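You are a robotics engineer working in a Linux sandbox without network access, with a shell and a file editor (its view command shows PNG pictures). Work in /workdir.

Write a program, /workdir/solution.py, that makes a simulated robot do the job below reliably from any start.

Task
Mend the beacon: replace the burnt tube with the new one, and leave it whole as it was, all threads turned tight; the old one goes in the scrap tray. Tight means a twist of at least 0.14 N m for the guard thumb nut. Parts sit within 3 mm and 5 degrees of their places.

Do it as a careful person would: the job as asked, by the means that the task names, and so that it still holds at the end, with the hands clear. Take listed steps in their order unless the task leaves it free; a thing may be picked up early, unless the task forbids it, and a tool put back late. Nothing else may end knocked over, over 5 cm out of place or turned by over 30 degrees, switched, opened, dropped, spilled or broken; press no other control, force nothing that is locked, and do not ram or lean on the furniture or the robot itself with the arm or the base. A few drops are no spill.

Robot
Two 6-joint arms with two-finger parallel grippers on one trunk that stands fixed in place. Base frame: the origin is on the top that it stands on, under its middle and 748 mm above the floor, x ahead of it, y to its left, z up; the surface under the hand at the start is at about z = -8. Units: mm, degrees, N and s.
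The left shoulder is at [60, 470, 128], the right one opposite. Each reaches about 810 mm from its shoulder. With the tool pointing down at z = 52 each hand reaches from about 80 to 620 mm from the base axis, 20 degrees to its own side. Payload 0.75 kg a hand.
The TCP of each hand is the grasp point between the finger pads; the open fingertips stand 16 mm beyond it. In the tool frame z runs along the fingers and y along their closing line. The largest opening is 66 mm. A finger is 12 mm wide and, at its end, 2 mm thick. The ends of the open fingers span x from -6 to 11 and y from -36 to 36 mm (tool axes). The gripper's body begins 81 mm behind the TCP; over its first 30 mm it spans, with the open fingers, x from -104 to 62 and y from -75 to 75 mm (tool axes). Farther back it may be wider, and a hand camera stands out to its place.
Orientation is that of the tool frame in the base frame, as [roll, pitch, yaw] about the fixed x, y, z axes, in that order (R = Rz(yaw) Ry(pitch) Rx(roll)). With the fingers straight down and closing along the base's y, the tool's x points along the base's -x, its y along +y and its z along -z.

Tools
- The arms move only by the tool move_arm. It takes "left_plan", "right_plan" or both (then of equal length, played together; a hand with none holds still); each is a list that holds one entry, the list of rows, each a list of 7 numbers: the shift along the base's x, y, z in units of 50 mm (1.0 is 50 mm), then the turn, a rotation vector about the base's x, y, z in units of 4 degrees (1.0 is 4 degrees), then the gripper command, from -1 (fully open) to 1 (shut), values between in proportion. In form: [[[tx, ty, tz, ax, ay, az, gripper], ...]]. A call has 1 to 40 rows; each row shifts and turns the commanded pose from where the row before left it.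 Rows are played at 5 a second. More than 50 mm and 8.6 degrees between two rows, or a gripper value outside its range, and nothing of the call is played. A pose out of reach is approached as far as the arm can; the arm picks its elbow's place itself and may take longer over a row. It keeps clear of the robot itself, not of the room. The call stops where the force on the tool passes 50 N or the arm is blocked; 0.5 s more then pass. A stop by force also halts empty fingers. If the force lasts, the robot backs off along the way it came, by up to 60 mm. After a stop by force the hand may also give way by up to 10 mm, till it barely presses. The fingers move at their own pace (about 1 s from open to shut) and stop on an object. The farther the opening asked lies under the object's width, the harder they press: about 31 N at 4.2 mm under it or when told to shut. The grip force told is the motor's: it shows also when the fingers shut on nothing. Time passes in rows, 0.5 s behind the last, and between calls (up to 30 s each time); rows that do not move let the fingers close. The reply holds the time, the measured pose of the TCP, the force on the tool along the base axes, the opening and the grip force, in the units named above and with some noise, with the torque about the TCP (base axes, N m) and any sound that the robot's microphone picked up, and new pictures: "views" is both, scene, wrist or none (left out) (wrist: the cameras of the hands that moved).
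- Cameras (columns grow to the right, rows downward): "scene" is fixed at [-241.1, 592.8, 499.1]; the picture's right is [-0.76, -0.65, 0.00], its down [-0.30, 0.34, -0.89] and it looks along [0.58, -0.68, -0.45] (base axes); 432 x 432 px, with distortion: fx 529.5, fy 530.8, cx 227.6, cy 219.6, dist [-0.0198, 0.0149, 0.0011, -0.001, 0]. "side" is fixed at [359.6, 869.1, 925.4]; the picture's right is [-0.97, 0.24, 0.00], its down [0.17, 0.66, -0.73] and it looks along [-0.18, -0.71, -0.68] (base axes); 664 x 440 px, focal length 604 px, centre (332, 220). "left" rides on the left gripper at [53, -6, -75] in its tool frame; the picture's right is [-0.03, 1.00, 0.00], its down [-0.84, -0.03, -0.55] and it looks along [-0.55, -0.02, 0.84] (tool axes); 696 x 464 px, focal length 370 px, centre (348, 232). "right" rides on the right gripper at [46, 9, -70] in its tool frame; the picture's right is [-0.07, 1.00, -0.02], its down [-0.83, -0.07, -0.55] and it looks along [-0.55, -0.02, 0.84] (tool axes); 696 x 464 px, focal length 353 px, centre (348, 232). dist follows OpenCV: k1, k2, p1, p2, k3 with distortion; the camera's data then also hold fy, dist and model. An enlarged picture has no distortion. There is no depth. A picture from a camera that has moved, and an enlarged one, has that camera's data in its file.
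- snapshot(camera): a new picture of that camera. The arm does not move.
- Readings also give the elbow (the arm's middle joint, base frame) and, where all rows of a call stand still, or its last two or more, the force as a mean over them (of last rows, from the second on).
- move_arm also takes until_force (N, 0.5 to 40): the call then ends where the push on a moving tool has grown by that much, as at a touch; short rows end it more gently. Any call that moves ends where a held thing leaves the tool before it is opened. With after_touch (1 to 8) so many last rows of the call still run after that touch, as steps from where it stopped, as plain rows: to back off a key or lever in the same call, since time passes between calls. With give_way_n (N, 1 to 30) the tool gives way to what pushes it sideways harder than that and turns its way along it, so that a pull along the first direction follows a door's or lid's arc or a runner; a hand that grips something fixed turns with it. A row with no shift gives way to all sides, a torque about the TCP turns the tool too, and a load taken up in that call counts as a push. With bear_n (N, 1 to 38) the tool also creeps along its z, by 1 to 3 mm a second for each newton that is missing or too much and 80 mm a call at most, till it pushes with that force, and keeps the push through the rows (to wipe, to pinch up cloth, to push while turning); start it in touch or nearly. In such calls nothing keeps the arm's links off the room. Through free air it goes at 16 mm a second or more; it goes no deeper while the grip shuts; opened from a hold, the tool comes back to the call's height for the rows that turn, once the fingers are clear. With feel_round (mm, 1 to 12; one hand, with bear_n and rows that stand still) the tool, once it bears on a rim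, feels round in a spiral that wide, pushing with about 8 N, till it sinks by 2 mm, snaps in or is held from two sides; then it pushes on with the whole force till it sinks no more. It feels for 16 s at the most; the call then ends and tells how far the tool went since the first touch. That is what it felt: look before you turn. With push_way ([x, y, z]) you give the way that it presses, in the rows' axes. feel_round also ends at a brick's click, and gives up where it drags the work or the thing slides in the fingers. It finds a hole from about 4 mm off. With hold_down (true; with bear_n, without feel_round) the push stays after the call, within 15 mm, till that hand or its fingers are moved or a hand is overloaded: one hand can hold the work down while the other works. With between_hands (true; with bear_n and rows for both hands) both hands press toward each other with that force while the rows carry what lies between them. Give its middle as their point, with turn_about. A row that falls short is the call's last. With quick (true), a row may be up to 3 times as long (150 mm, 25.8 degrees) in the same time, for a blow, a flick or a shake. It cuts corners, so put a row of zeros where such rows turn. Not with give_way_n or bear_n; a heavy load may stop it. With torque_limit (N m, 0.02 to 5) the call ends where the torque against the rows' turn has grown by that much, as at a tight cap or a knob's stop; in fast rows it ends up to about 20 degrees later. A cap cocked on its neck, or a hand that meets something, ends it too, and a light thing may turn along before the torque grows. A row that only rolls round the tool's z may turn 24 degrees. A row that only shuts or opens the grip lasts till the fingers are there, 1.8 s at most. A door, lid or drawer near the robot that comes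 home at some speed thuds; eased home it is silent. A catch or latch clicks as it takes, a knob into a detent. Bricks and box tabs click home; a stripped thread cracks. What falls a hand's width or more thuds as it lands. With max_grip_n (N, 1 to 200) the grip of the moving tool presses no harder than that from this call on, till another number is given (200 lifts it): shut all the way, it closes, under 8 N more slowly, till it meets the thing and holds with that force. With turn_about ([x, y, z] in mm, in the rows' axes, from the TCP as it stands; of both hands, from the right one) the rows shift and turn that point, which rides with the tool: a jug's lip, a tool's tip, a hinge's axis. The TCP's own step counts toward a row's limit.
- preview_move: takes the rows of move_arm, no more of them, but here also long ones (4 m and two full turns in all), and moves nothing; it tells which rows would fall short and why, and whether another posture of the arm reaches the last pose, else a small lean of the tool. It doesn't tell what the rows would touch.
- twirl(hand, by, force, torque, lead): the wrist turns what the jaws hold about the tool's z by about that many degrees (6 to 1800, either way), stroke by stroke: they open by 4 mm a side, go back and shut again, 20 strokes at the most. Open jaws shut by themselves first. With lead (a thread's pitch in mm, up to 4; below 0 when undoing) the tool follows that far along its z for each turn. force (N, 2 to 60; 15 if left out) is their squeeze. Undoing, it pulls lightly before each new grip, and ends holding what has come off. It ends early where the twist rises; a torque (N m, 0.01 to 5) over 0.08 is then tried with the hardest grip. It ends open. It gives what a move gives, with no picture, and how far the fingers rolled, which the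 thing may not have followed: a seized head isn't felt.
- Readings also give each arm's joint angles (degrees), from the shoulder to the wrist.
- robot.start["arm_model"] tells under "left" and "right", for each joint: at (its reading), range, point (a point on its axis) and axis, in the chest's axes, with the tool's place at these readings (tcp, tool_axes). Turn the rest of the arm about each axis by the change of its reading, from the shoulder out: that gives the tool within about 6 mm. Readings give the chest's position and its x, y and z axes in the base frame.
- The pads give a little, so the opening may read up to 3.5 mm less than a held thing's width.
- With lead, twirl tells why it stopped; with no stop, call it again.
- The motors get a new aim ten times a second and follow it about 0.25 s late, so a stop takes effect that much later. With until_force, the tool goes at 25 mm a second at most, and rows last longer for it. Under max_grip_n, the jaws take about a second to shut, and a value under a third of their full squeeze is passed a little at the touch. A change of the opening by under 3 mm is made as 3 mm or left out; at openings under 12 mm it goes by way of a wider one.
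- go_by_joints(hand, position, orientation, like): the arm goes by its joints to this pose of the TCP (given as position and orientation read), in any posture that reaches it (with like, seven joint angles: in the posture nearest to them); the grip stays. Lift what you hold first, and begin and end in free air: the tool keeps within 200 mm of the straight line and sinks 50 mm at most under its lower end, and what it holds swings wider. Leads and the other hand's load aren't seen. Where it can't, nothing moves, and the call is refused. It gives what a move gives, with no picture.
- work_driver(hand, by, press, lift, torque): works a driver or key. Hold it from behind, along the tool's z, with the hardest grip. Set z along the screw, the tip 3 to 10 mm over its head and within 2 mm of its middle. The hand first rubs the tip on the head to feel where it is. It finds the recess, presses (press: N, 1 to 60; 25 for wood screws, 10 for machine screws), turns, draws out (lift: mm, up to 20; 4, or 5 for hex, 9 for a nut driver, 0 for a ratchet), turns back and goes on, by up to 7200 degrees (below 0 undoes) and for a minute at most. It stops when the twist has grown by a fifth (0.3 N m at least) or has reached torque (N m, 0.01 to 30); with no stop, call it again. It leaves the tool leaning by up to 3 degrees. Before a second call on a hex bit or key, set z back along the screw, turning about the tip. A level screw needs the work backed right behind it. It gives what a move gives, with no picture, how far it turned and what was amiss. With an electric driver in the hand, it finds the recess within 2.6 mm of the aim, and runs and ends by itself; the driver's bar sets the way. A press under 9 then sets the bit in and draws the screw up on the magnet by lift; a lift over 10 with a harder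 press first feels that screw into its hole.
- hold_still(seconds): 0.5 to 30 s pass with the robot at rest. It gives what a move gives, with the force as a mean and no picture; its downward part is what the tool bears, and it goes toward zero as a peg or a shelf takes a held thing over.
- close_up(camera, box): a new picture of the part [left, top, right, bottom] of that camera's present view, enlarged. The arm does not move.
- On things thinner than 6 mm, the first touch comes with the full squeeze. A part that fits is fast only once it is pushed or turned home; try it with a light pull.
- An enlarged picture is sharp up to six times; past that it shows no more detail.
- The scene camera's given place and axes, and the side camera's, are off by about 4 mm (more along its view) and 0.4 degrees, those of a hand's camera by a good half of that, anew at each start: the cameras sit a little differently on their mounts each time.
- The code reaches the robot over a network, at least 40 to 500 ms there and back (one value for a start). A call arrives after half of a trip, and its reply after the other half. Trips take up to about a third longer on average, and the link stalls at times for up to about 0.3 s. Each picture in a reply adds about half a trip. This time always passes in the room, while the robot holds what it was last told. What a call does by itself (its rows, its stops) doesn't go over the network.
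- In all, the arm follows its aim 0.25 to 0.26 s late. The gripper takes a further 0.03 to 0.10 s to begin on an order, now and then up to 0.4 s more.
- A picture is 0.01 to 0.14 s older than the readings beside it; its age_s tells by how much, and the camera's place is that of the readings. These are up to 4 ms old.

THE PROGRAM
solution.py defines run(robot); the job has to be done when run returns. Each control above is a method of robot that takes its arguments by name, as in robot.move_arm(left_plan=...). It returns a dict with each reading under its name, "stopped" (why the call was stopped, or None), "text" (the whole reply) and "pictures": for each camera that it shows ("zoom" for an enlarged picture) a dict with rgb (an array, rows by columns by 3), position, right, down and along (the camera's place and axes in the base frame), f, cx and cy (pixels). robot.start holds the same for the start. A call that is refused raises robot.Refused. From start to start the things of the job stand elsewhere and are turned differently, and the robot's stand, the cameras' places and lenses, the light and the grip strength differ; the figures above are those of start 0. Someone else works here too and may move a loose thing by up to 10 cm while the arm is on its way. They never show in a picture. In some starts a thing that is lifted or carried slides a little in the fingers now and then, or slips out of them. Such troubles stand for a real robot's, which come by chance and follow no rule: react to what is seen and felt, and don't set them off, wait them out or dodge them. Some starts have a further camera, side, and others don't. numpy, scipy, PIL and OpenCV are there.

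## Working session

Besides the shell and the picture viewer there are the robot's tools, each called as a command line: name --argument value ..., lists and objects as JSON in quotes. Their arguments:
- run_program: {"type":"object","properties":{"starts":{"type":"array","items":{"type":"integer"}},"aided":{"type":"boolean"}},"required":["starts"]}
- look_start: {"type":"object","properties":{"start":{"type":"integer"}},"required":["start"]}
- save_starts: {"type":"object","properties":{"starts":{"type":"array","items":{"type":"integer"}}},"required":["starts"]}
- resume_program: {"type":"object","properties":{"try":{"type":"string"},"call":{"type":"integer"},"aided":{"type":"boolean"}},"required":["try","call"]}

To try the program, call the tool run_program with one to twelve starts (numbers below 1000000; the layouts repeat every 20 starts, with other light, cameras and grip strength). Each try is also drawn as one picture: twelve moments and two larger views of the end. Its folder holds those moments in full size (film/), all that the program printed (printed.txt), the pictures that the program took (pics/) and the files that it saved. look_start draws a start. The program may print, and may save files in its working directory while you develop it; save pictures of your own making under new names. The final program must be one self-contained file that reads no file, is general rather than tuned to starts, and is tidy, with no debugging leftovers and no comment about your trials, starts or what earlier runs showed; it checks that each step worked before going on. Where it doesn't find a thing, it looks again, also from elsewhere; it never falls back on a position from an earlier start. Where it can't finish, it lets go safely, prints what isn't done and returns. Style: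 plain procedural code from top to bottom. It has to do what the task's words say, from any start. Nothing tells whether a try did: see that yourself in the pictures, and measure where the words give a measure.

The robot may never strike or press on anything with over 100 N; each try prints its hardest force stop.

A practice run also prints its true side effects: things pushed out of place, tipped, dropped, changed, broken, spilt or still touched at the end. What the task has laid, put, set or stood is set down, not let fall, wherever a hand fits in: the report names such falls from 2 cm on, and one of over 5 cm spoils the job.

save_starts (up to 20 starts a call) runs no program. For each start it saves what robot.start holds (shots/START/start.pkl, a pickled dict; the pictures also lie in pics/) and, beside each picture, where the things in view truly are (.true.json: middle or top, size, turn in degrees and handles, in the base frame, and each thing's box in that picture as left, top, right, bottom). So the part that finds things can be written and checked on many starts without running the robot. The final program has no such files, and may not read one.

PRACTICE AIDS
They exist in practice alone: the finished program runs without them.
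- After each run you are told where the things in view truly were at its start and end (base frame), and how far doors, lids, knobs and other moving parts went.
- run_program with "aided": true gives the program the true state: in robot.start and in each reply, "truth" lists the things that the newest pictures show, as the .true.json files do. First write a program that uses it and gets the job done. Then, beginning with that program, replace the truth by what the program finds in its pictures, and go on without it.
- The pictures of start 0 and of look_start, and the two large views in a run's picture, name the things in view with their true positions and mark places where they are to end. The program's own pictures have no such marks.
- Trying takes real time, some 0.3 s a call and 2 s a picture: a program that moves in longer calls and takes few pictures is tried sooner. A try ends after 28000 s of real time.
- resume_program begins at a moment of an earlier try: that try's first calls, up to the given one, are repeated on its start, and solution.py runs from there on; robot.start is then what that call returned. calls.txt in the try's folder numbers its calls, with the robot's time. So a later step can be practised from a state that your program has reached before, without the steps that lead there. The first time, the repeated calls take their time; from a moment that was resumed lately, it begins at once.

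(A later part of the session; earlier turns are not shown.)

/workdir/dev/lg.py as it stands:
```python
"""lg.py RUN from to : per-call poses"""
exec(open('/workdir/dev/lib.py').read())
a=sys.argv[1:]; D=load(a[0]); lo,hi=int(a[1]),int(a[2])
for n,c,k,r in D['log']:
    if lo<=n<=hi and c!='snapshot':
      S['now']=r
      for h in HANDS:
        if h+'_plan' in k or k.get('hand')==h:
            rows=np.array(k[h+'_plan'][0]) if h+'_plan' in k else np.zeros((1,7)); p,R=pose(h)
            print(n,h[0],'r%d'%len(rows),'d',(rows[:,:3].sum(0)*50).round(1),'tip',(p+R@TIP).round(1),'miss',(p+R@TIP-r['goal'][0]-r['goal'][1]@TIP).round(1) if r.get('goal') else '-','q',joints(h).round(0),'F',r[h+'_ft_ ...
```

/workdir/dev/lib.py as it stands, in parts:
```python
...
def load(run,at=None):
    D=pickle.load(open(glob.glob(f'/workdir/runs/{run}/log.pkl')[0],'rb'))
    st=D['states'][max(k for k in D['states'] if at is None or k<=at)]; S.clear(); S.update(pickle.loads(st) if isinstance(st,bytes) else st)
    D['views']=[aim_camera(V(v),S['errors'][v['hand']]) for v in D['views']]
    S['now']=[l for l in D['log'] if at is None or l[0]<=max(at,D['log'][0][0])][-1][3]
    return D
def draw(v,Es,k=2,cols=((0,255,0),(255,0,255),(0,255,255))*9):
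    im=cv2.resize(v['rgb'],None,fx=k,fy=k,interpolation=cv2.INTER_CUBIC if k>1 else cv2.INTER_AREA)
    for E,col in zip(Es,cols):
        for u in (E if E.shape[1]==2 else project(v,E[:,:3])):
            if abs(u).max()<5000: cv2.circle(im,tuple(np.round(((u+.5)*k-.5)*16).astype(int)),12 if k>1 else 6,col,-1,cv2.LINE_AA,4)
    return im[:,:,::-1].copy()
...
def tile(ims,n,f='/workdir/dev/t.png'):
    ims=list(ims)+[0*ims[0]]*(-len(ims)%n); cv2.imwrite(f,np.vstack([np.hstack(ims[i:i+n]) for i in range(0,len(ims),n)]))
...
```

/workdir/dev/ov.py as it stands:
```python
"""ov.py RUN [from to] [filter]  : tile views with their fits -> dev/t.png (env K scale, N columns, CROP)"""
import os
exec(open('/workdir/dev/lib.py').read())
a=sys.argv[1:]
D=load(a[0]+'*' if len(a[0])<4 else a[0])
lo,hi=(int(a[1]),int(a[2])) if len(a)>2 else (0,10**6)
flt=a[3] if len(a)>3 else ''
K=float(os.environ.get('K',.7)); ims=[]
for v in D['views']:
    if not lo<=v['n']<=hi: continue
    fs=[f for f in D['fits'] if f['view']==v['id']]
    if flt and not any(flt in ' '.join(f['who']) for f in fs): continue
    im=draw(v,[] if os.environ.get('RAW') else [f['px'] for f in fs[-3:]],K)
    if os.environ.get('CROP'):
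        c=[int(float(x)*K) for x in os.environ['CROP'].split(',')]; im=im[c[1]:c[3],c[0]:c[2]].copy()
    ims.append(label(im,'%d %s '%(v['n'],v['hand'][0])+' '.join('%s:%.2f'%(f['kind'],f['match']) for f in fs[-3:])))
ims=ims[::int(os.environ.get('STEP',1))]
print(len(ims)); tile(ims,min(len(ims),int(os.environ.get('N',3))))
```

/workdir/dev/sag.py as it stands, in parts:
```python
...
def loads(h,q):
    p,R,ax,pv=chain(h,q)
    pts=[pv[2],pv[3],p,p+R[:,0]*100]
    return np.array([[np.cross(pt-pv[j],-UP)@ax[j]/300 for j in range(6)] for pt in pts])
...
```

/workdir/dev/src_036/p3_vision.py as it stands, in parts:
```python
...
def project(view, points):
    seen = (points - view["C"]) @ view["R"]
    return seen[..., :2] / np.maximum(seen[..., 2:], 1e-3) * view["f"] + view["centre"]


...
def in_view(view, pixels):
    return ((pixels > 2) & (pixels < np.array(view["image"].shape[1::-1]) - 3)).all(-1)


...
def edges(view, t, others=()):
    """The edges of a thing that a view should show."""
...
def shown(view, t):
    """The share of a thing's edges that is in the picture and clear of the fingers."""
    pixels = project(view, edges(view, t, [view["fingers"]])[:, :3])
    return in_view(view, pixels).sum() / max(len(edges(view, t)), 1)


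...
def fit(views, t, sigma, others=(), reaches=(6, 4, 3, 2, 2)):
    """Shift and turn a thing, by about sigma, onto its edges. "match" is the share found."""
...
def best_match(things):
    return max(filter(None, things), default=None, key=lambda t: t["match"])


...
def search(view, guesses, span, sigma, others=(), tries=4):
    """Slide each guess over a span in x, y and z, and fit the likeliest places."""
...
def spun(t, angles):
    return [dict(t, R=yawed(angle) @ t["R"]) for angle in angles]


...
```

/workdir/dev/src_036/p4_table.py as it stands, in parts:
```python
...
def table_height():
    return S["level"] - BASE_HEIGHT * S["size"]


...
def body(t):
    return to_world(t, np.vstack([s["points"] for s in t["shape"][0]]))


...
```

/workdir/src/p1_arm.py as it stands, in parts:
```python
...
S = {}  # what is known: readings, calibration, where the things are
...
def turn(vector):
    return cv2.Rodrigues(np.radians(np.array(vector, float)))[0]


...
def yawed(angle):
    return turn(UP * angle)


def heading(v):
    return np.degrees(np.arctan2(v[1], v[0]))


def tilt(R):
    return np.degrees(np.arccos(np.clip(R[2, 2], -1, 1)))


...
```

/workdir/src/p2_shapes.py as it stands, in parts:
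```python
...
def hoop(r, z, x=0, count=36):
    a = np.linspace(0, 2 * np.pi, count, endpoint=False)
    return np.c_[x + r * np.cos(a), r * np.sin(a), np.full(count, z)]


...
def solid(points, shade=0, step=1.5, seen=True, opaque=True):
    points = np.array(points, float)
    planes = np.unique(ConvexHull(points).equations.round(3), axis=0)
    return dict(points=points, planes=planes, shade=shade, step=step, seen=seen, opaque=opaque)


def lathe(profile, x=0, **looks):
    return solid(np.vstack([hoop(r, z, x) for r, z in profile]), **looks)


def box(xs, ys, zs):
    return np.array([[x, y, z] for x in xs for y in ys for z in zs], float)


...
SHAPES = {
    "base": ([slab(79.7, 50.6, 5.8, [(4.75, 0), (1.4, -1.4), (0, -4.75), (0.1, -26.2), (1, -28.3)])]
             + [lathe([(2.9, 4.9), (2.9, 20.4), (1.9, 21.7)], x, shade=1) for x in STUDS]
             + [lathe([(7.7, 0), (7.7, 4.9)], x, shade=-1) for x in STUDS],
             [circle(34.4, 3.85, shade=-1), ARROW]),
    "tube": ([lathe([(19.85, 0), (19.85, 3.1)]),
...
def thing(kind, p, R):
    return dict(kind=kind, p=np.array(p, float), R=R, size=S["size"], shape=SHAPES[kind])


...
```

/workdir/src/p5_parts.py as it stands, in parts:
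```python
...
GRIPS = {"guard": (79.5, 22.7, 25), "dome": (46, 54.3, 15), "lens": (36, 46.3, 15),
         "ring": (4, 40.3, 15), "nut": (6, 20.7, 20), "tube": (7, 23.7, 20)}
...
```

View /workdir/dev/t.png

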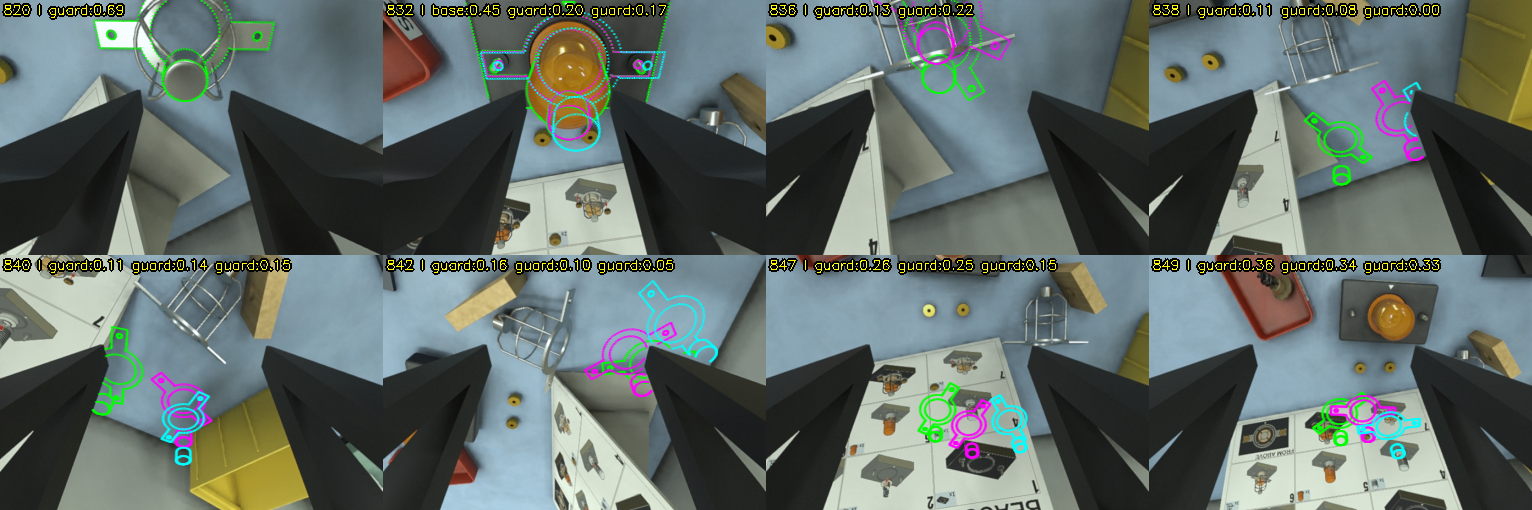

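```bash
cd /workdir && python dev/lg.py 044_start39 541 572 | cut -c1-200; K=.55 N=4 python dev/ov.py 044_start39 545 572; ls runs/044_start39 runs/044_start39/film; grep -n -i "thud" runs/0[34]*/say.txt | head -20;  grep -n -i "left the tool" runs/0[34]*/say.txt | cut -c1-150 | head -20
```

```text
541 r r4 d [17.2 10.  41.3] tip [205.6  62.6  43.8] miss - q [62. 42. 79. 52. 45. 88.] F [-3.0, -4.1, -12.2] T -0.02 w 21.1 33.1  
542 r r6 d [-17.1 -10.1 -41.2] tip [205.4  62.9  43.9] miss - q [62. 42. 79. 52. 45. 88.] F [0.9, 1.0, 1.5] T -0.1 w 21.1 32.9  
543 r r4 d [19.1 11.  47.2] tip [221.9  70.8  73.4] miss - q [61. 39. 79. 55. 44. 88.] F [0.4, 1.2, -3.8] T 0.05 w 21.3 33.1  
544 r r3 d [ -3.7  -4.6 -17.4] tip [221.5  70.5  73.5] miss - q [61. 39. 79. 54. 44. 88.] F [-1.0, -2.8, 1.1] T 0.02 w 21.3 33.1  
545 r r3 d [  7.3 -49.5  24.9] tip [228.7  18.4  88.6] miss [  0.9  -5.4 -11.8] q [57. 33. 83. 48. 52. 90.] F [4.3, 6.0, -1.5] T 0.03 w 21.3 32.9  
546 l r7 d [  0.6 -25.   42.7] tip [199.3  60.6  38.3] miss - q [-88.  23. 120.  96.  34.  56.] F [-1.0, -1.4, -1.8] T -0.03 w 60.6 0.0  
547 l r4 d [-7.4 11.  79.7] tip [191.2  73.1 112.7] miss [-1.3 -1.1  4.3] q [-90.  10. 118.  76.  38.  79.] F [0.5, 0.0, -3.8] T -0.05 w 60.6 0.0  
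548 l r33 d [158.9 317.  194.5] tip [329.6 379.5 311.1] miss [ 2.9 -0.5 -2.9] q [-19.   1.  72.   4. 108. -18.] F [-4.3, 1.1, -4.6] T -0.04 w 60.6 0.1  
549 r r5 d [ -5.   -0.  106.2] tip [229.6  18.8 190.2] miss [1.  0.5 1.5] q [ 57.  28.  71.  41.  65. 104.] F [0.2, 0.3, -3.2] T 0.01 w 21.1 33.0  
550 r r16 d [ 109.7 -301.6   19.6] tip [ 331.5 -294.8  225.6] miss [-1.9  1.8 -1.3] q [ 33.  15.  72.   0. 105.  -0.] F [-5.2, -2.7, -3.5] T -0.06 w 21.1 32.5  
552 r r11 d [-236.9  151.9    1.3] tip [ 107.8 -150.1  226.1] miss [-0.2 -0.3 -0.8] q [ 82.  16.  72.   0. 105.  -2.] F [-0.2, -5.6, -4.2] T -0.07 w 21.1 33.0  
554 r r10 d [257.3 -90.3  -5.4] tip [ 357.2 -235.9  218.5] miss [ 3.3 -1.9  2.9] q [39. 15. 73.  0. 90. -1.] F [-3.8, -2.9, -2.4] T 0.07 w 21.1 33.2  
556 r r17 d [-264.8   26.2   -6.3] tip [ 105.  -212.5  217.4] miss [-0.3 -0.9 -0.1] q [ 83.   3.  88.  -2. 102. -73.] F [0.0, -3.4, -1.2] T -0.08 w 21.1 33.1  
558 r r19 d [   7.3  201.2 -121. ] tip [ 96.8 -13.1  96.2] miss [-0.7 -2.2 -0.8] q [ 72.  53.  48.  33. 105.  52.] F [-3.4, -9.0, -1.8] T 0.01 w 20.8 32.8  
559 r r3 d [  3.2  -0.5 -61.3] tip [ 99.2 -10.8  37.7] miss [ 1.6  0.1 -1.5] q [71. 56. 52. 32. 97. 47.] F [-0.1, 2.3, 2.2] T -0.06 w 20.8 32.9  
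561 r r1 d [-2.2  0.8 -8. ] tip [ 96.8 -10.2  28.5] miss [-0.5  0.7 -1.2] q [71. 57. 53. 33. 96. 47.] F [-0.2, 2.0, 1.5] T 0.0 w 20.8 32.7  
562 r r1 d [ 0.9 -0.9 -5.1] tip [ 96.7 -10.6  25.5] miss [-0.7  0.3  1.8] q [71. 58. 53. 33. 96. 46.] F [0.3, 1.7, 2.0] T -0.01 w 20.8 32.9  
563 r r1 d [ 0.6 -0.3 -1.7] tip [ 96.8 -11.   24.7] miss [-0.6 -0.   0.9] q [71. 58. 53. 32. 96. 46.] F [0.5, 3.3, 3.7] T -0.02 w 20.8 33.2  
564 r r1 d [1.2 2.  0.7] tip [ 97.1 -10.8  24.7] miss [-0.2  0.2  0.9] q [71. 58. 53. 32. 96. 46.] F [-1.7, -4.7, 1.4] T 0.15 w 20.8 32.7  
565 r r1 d [ 0.2 -0.3 -1.1] tip [ 98.1 -10.7  24.2] miss [0.8 0.2 0.5] q [71. 58. 53. 32. 96. 46.] F [-4.0, -10.7, 4.2] T -0.25 w 20.8 33.1  
566 r r1 d [-3.8 -0.8  0.3] tip [ 98.  -10.5  24.5] miss [0.7 0.4 2.7] q [71. 58. 53. 32. 96. 46.] F [-1.3, -3.8, 4.9] T -0.05 w 20.8 33.1  
567 r r1 d [-2.9 -0.1 -2.6] tip [ 98.  -10.2  24.5] miss [0.7 0.7 2.5] q [71. 58. 53. 32. 96. 46.] F [-0.2, -2.4, 7.9] T -0.44 w 20.8 32.0  
568 r r2 d [ 2.4  2.7 11.4] tip [ 98.1 -10.1  26.7] miss - q [71. 58. 52. 32. 97. 46.] F [-2.6, -7.4, -0.2] T -0.07 w 20.8 33.0  
569 r r2 d [0. 0. 0.] tip [ 98.1 -10.1  26.7] miss - q [71. 58. 52. 32. 97. 46.] F [-1.8, -5.8, -0.5] T -0.01 w 36.9 0.1  
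570 r r3 d [ 0.2  1.6 20.6] tip [ 97.7 -10.9  36.9] miss [-0.4 -0.8 -1.8] q [71. 57. 52. 33. 98. 47.] F [0.0, 0.2, -4.1] T 0.04 w 36.9 0.1  
571 r r4 d [-3.6 -1.7 63.4] tip [ 97.1 -11.7 100.4] miss [-1.1 -1.6  0.8] q [ 71.  53.  47.  33. 105.  52.] F [0.0, -0.7, -3.2] T 0.0 w 36.9 0.0  
572 r r16 d [ 207.8 -330.4  214.5] tip [ 307.  -329.9  317.5] miss [0.3 0.1 3.5] q [ 30.   0.  70.   0. 107.  28.] F [-1.4, 0.1, -3.5] T 0.0 w 36.9 0.0  
5
runs/044_start39:
calls.txt
film
film.png
log.pkl
pics
printed.txt
say.txt
solution.py

runs/044_start39/film:
00_0s.png
01_49s.png
02_81s.png
03_143s.png
04_178s.png
05_250s.png
06_314s.png
07_467s.png
08_577s.png
09_817s.png
10_955s.png
11_1094s.png
runs/034_start10/say.txt:44:[507 851s]   ! thud, thud  [-0.03, -0.02]
runs/031_start1/say.txt:4:[143 221s]   !  stopped in row 4 (right hand): the held thing left the tool; the comma [0.05, 0.0]
runs/031_start1/say.txt:5:[143 221s] d 0 [256.62 -78.7   56.68] F [0.8, 2.0, 0.8] [-0.06, 0.14, 0.0] w 18.9 33.0 stopped in row 4 (right hand): the he
runs/031_start1/say.txt:9:[157 237s]   !  stopped in row 3 (right hand): the held thing left the tool; the comma [0.01, -0.06]
runs/031_start1/say.txt:14:[178 279s]   !  stopped in row 11 (right hand): the held thing left the tool; the comm [-0.03, -0.08]
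runs/031_start1/say.txt:16:[183 284s]   !  stopped in row 4 (right hand): the held thing left the tool; the comma [-0.02, -0.1]
runs/031_start1/say.txt:26:[231 392s]   !  stopped in row 21 (right hand): the held thing left the tool; the comm [0.0, -0.09]
runs/032_start1/say.txt:2:[290 486s]   !  stopped in row 3 (right hand): the held thing left the tool; the comma [0.0, -0.07]
runs/033_start1/say.txt:7:[85 169s]   !  stopped in row 27 (right hand): the held thing left the tool; the comm [0.05, -0.02]
runs/033_start1/say.txt:8:[109 248s]   !  stopped in row 9 (right hand): the held thing left the tool; the comma [0.04, -0.05]
runs/034_start10/say.txt:12:[151 277s]   !  stopped in row 15 (left hand): the held thing left the tool; the comma [0.0, 0.0]
runs/034_start10/say.txt:14:[179 362s]   !  stopped in row 3 (left hand): the held thing left the tool; the comman [0.05, 0.02]
runs/034_start10/say.txt:22:[255 518s]   !  stopped in row 15 (left hand): the held thing left the tool; the comma [0.0, 0.0]
runs/034_start12/say.txt:11:[123 224s]   !  stopped in row 15 (left hand): the held thing left the tool; the comma [-0.04, -0.04]
runs/034_start12/say.txt:12:[135 252s]   !  stopped in row 3 (left hand): the held thing left the tool; the comman [-0.1, -0.06]
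runs/034_start12/say.txt:21:[218 401s]   !  stopped in row 33 (left hand): the held thing left the tool; the comma [-0.11, -0.02]
runs/034_start12/say.txt:22:[227 418s]   !  stopped in row 15 (left hand): the held thing left the tool; the comma [-0.06, -0.03]
runs/034_start12/say.txt:23:[244 459s]   !  stopped in row 3 (left hand): the held thing left the tool; the comman [-0.1, -0.02]
runs/034_start13/say.txt:12:[150 278s]   !  stopped in row 9 (left hand): the held thing left the tool; the comman [-0.01, -0.02]
runs/034_start13/say.txt:13:[157 286s]   !  stopped in row 3 (left hand): the held thing left the tool; the comman [-0.11, 0.01]
runs/034_start13/say.txt:14:[171 323s]   !  stopped in row 3 (left hand): the held thing left the tool; the comman [-0.03, -0.01]
```

View /workdir/dev/t.png

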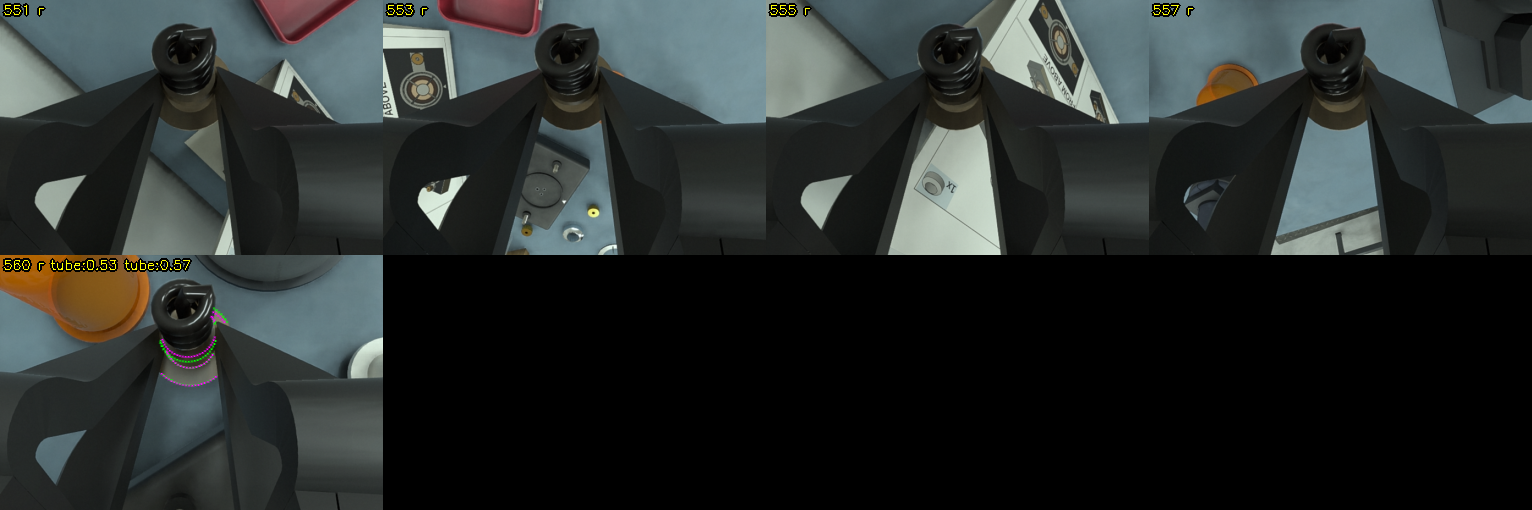

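```bash
cd /workdir && cat > dev/so.py <<'E'
"""so.py RUNPREFIX..: lost holds"""
exec(open('/workdir/dev/lib.py').read())
for pre in sys.argv[1:]:
  for r in sorted(glob.glob('/workdir/runs/%s_*'%pre)):
    D=pickle.load(open(r+'/log.pkl','rb')); out=[]
    for i,(n,c,k,now) in enumerate(D['log']):
        st=D['states'].get(n-1); 
        if isinstance(st,bytes): st=pickle.loads(st)
        if not st: continue
        for h,t in st.get('held',{}).items():
            if now[h+'_width']<0.6*GRIPS[t['kind']][1] or 'left the tool' in (now['stopped'] or ''):
                out.append((n,t['name'],now[h+'_width'],now[h+'_position'],D['log'][i-1][3][h+'_position']))
    print(r.split('/')[-1],out)
E
python dev/so.py 034 036 044 2>&1 | cut -c1-300
```

```text
034_start10 []
034_start11 []
034_start12 []
034_start13 []
034_start15 []
034_start17 []
034_start18 []
034_start19 []
034_start6 []
034_start7 []
034_start8 []
034_start9 []
036_start20 []
036_start21 []
036_start22 []
036_start23 []
036_start24 []
036_start25 []
036_start27 []
036_start30 []
036_start34 []
036_start35 []
036_start36 [(338, 'guard', 1.3, [230.4, 115.6, 188.4], [228.2, 116.8, 166.4])]
036_start38 []
044_start26 []
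044_start28 []
044_start29 []
044_start31 []
044_start32 [(828, 'guard', 0.0, [393.2, 378.3, 205.4], [393.7, 377.6, 109.7])]
044_start33 []
044_start37 []
044_start39 []
044_start40 []
044_start44 []
044_start50 []
044_start58 []
```

```bash
cd /workdir && cp -r src dev/src_044 && cat > dev/t6.py <<'E'
exec(open('/workdir/dev/lib.py').read())
D=load('044_start32',840)
ims=[]
for v in D['views']:
    if v['n'] in (836,838,840,842,847,851,853,855):
        T=[t for t in v['truth'] if 'guard' in t['name'] and 'wire' in t['name']]
        if not T: continue
        c=np.array(T[0]['centre'])+[7,0,0]; u=project(v,c).astype(int)
        if not in_view(v,u): continue
        g=[]
        for roll in (66,78,90,102,114):
            t=thing('guard',np.r_[c[:2],table_height()+38.5*S['size']],turn([0,99,0])@yawed(roll))
            g+=[dict(u_, p=u_["p"] - (body(u_).mean(0) - u_["p"]) * [0.7, 0.7, 0]) for u_ in spun(t,range(0,360,15))]
        t0=time.time(); f=search(v,g,[32,32,0],[4,4,1.5,3,3,8])
        print(v['n'],T[0],f['p']-[0,0,table_height()],heading(f['R'][:,2]),tilt(f['R']),f['R'][2,0],f['match'],shown(v,f),time.time()-t0)
        im=draw(v,[edges(v,f,[v['fingers']])],2); im=cv2.copyMakeBorder(im,300,300,300,300,0); ims.append(im[2*u[1]+50:,2*u[0]+50:][:500,:500])
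tile(ims,3)
E
python dev/t6.py
```

```text
838 {'name': 'wire guard', 'centre': [336.0, 361.0, 25.0], 'size': [140.0, 75.0, 91.0], 'yaw': -89.0, 'tilt': 113, 'foot_top_z': [-27.0, 77.0]} [317.86 332.15  38.04] 78.73654058591197 102.00142946034919 0.39602700518345507 0.463581127585567 0.7408450704225352 1.7263824939727783
840 {'name': 'wire guard', 'centre': [336.0, 361.0, 25.0], 'size': [140.0, 75.0, 91.0], 'yaw': -89.0, 'tilt': 113, 'foot_top_z': [-27.0, 77.0]} [389.81 357.35  35.78] 179.99313069606538 99.94594863972704 -0.0025398035379792976 0.4359255572020168 1.0 1.7350525856018066
842 {'name': 'wire guard', 'centre': [336.0, 361.0, 25.0], 'size': [140.0, 75.0, 91.0], 'yaw': -89.0, 'tilt': 113, 'foot_top_z': [-27.0, 77.0]} [400.73 337.29  37.32] -177.88208491709622 100.17363263362202 0.40265559249222926 0.5006678078981007 1.0 1.3028850555419922
847 {'name': 'wire guard', 'centre': [336.0, 361.0, 25.0], 'size': [140.0, 75.0, 91.0], 'yaw': -89.0, 'tilt': 113, 'foot_top_z': [-27.0, 77.0]} [400.08 355.57  37.39] 166.3259722897878 99.11204973429437 0.4073812607597939 0.5483195162239937 0.5674157303370787 0.8597187995910645
851 {'name': 'wire guard', 'centre': [336.0, 361.0, 25.0], 'size': [140.0, 75.0, 91.0], 'yaw': -89.0, 'tilt': 113, 'foot_top_z': [-27.0, 77.0]} [323.65 346.61  37.38] -33.826660941071935 99.65676483509034 -0.0011606364055277462 0.6994964418154729 0.4540229885057471 0.5346825122833252
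853 {'name': 'wire guard', 'centre': [336.0, 361.0, 25.0], 'size': [140.0, 75.0, 91.0], 'yaw': -89.0, 'tilt': 113, 'foot_top_z': [-27.0, 77.0]} [338.41 302.21  37.53] 89.3497247209044 99.46558260964217 0.20973056870985543 0.49551287281119133 0.6954022988505747 0.5383131504058838
855 {'name': 'wire guard', 'centre': [336.0, 361.0, 25.0], 'size': [140.0, 75.0, 91.0], 'yaw': -89.0, 'tilt': 113, 'foot_top_z': [-27.0, 77.0]} [344.64 395.38  37.79] -62.26584361050736 99.57065882518417 -0.40064651450172045 0.4559913141847759 0.7131474103585658 0.775017499923706
```

View /workdir/dev/t.png

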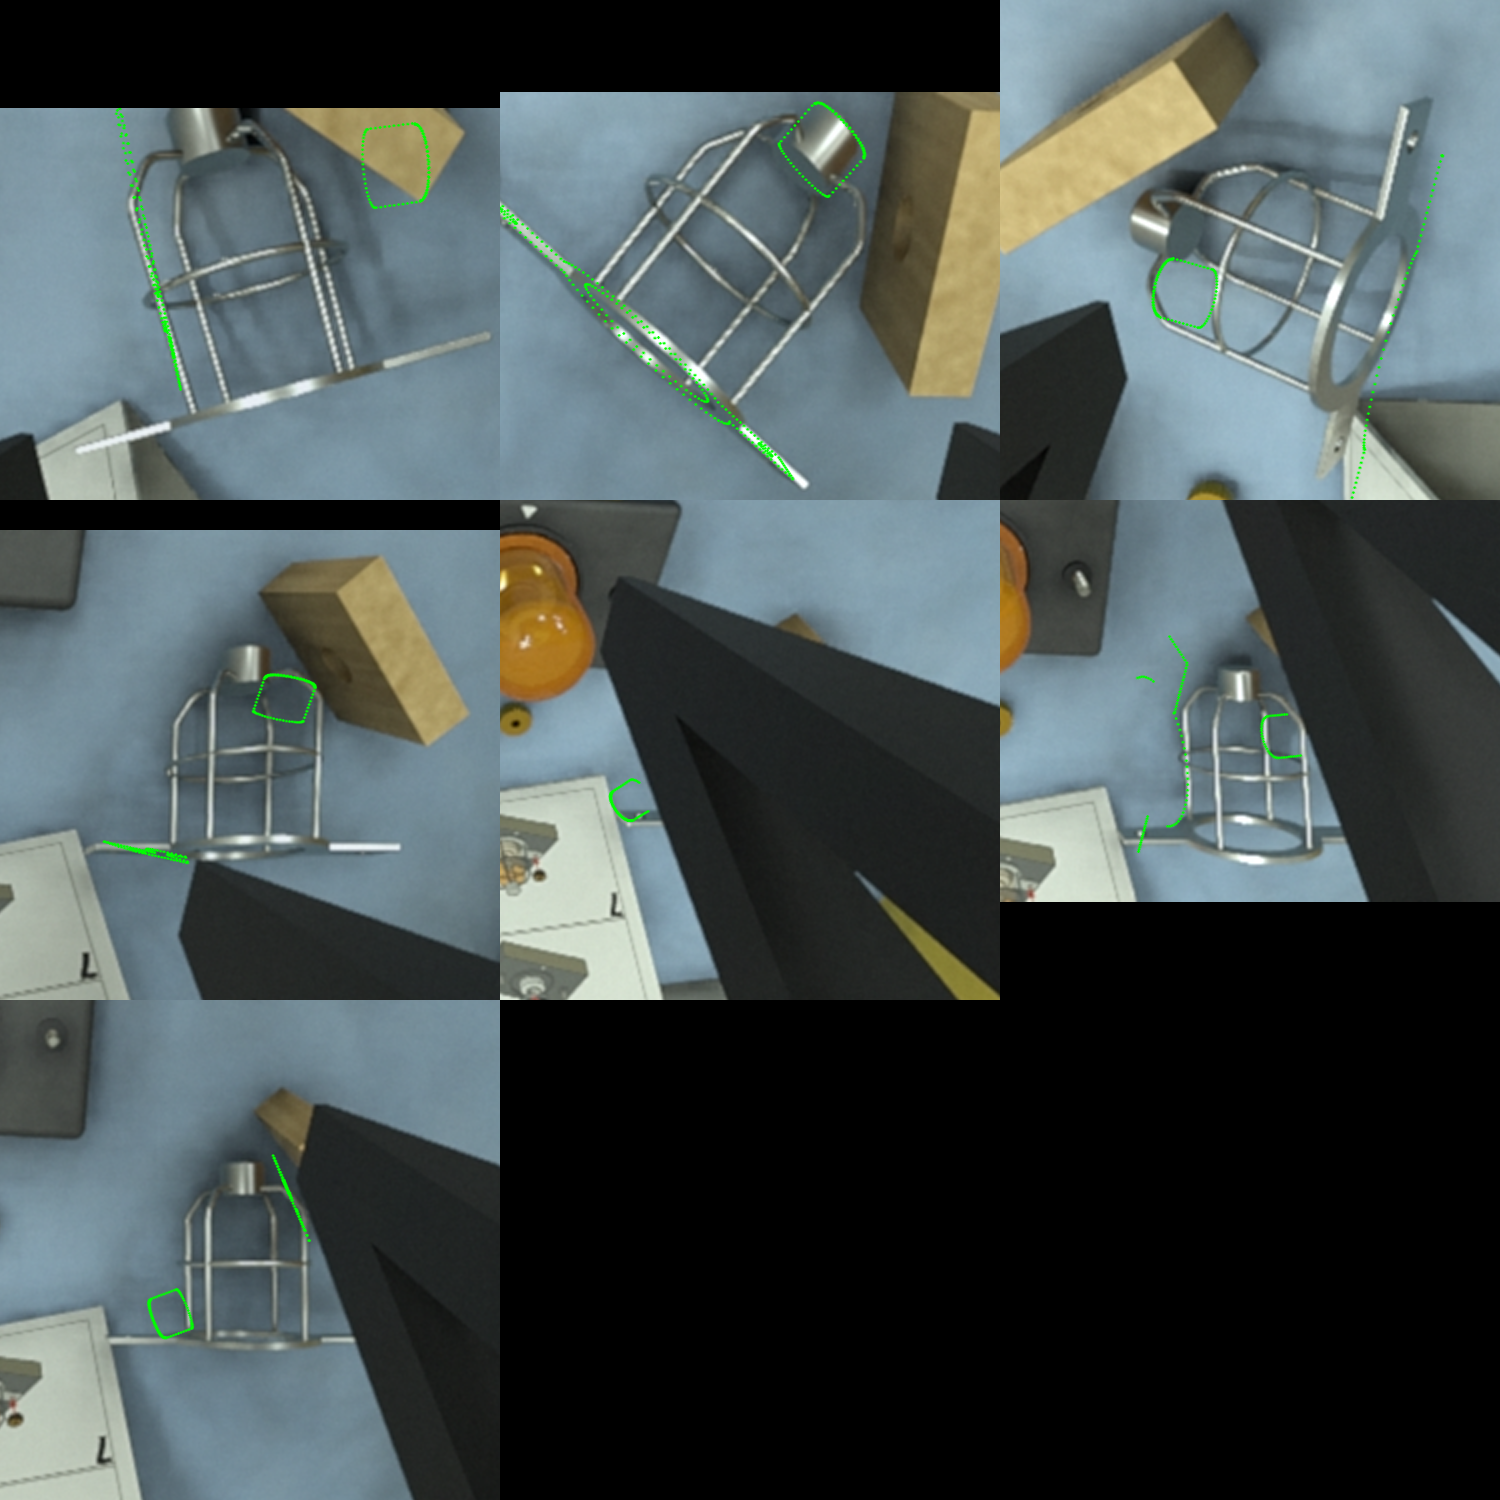

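```bash
cd /workdir && cat > dev/t6.py <<'E'
exec(open('/workdir/dev/lib.py').read())
D=load('044_start32',840)
def cage(a=23.5,r=1.4,top=60):
    return ([SHAPES["guard"][0][0], lathe([(38.95,0),(38.95,2.4)],opaque=False,step=2.5)]
        +[solid(box((39*s,71.7*s),(-10.7,10.7),(0,2.4)),opaque=False,step=2.5) for s in (1,-1)]
        +[solid(np.vstack([hoop(r,2.4,count=12),hoop(r,top,count=12)])+c,opaque=False,step=3) for c in box((-a,a),(-a,a),(0,))],[])
vs=[v for v in D['views'] if v['n'] in (838,840,842,847,853,855)]
best=None
for roll in (66,78,90,102,114):
    t=dict(thing('guard',[388,361,table_height()+46],yawed(180)@turn([0,112,0])@yawed(roll)),shape=cage())
    f=fit(vs,t,[5]*6,reaches=(10,8,6,4,3,2,2)); print(roll,f['match'],f['p']-[0,0,table_height()],tilt(f['R']),np.degrees(np.arcsin(f['R'][2,0]))); best=best_match([best,f])
for a in (22,22.5,23,23.5,24,24.5,25):
    print(a,[round(fit(vs,dict(best,shape=cage(a,r)),[2]*6)['match'],2) for r in (1.1,1.3,1.5,1.7,1.9)])
print([round(fit(vs,dict(best,shape=cage(top=z)),[2]*6)['match'],3) for z in (50,54,58,62,66)])
ims=[]
for v in vs:
    u=project(v,body(best).mean(0)).astype(int)
    im=draw(v,[edges(v,best,[v['fingers']])],2); im=cv2.copyMakeBorder(im,300,300,300,300,0); ims.append(im[2*u[1]+50:,2*u[0]+50:][:500,:500])
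tile(ims,3)
E
python dev/t6.py
```

```text
66 0.3867390312431431 [384.06 361.57  52.82] 112.19196976494676 -18.400891965515324
78 0.7223395020420137 [386.04 357.15  48.14] 112.71061380904985 0.07440973035788405
90 0.7303557630278336 [385.99 357.06  48.29] 112.71853294843676 0.16491846065202803
102 0.7335746134784514 [386.03 357.12  48.16] 112.70293322331293 0.23086337237606913
114 0.39780227633110277 [389.31 360.45  39.45] 111.03861429416858 17.8071063998461
22 [np.float64(0.63), np.float64(0.65), np.float64(0.65), np.float64(0.65), np.float64(0.63)]
22.5 [np.float64(0.7), np.float64(0.67), np.float64(0.67), np.float64(0.63), np.float64(0.63)]
23 [np.float64(0.73), np.float64(0.7), np.float64(0.66), np.float64(0.66), np.float64(0.65)]
23.5 [np.float64(0.73), np.float64(0.73), np.float64(0.72), np.float64(0.71), np.float64(0.68)]
24 [np.float64(0.79), np.float64(0.78), np.float64(0.73), np.float64(0.68), np.float64(0.66)]
24.5 [np.float64(0.72), np.float64(0.72), np.float64(0.7), np.float64(0.69), np.float64(0.67)]
25 [np.float64(0.71), np.float64(0.69), np.float64(0.66), np.float64(0.67), np.float64(0.66)]
[np.float64(0.73), np.float64(0.728), np.float64(0.73), np.float64(0.729), np.float64(0.732)]
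```

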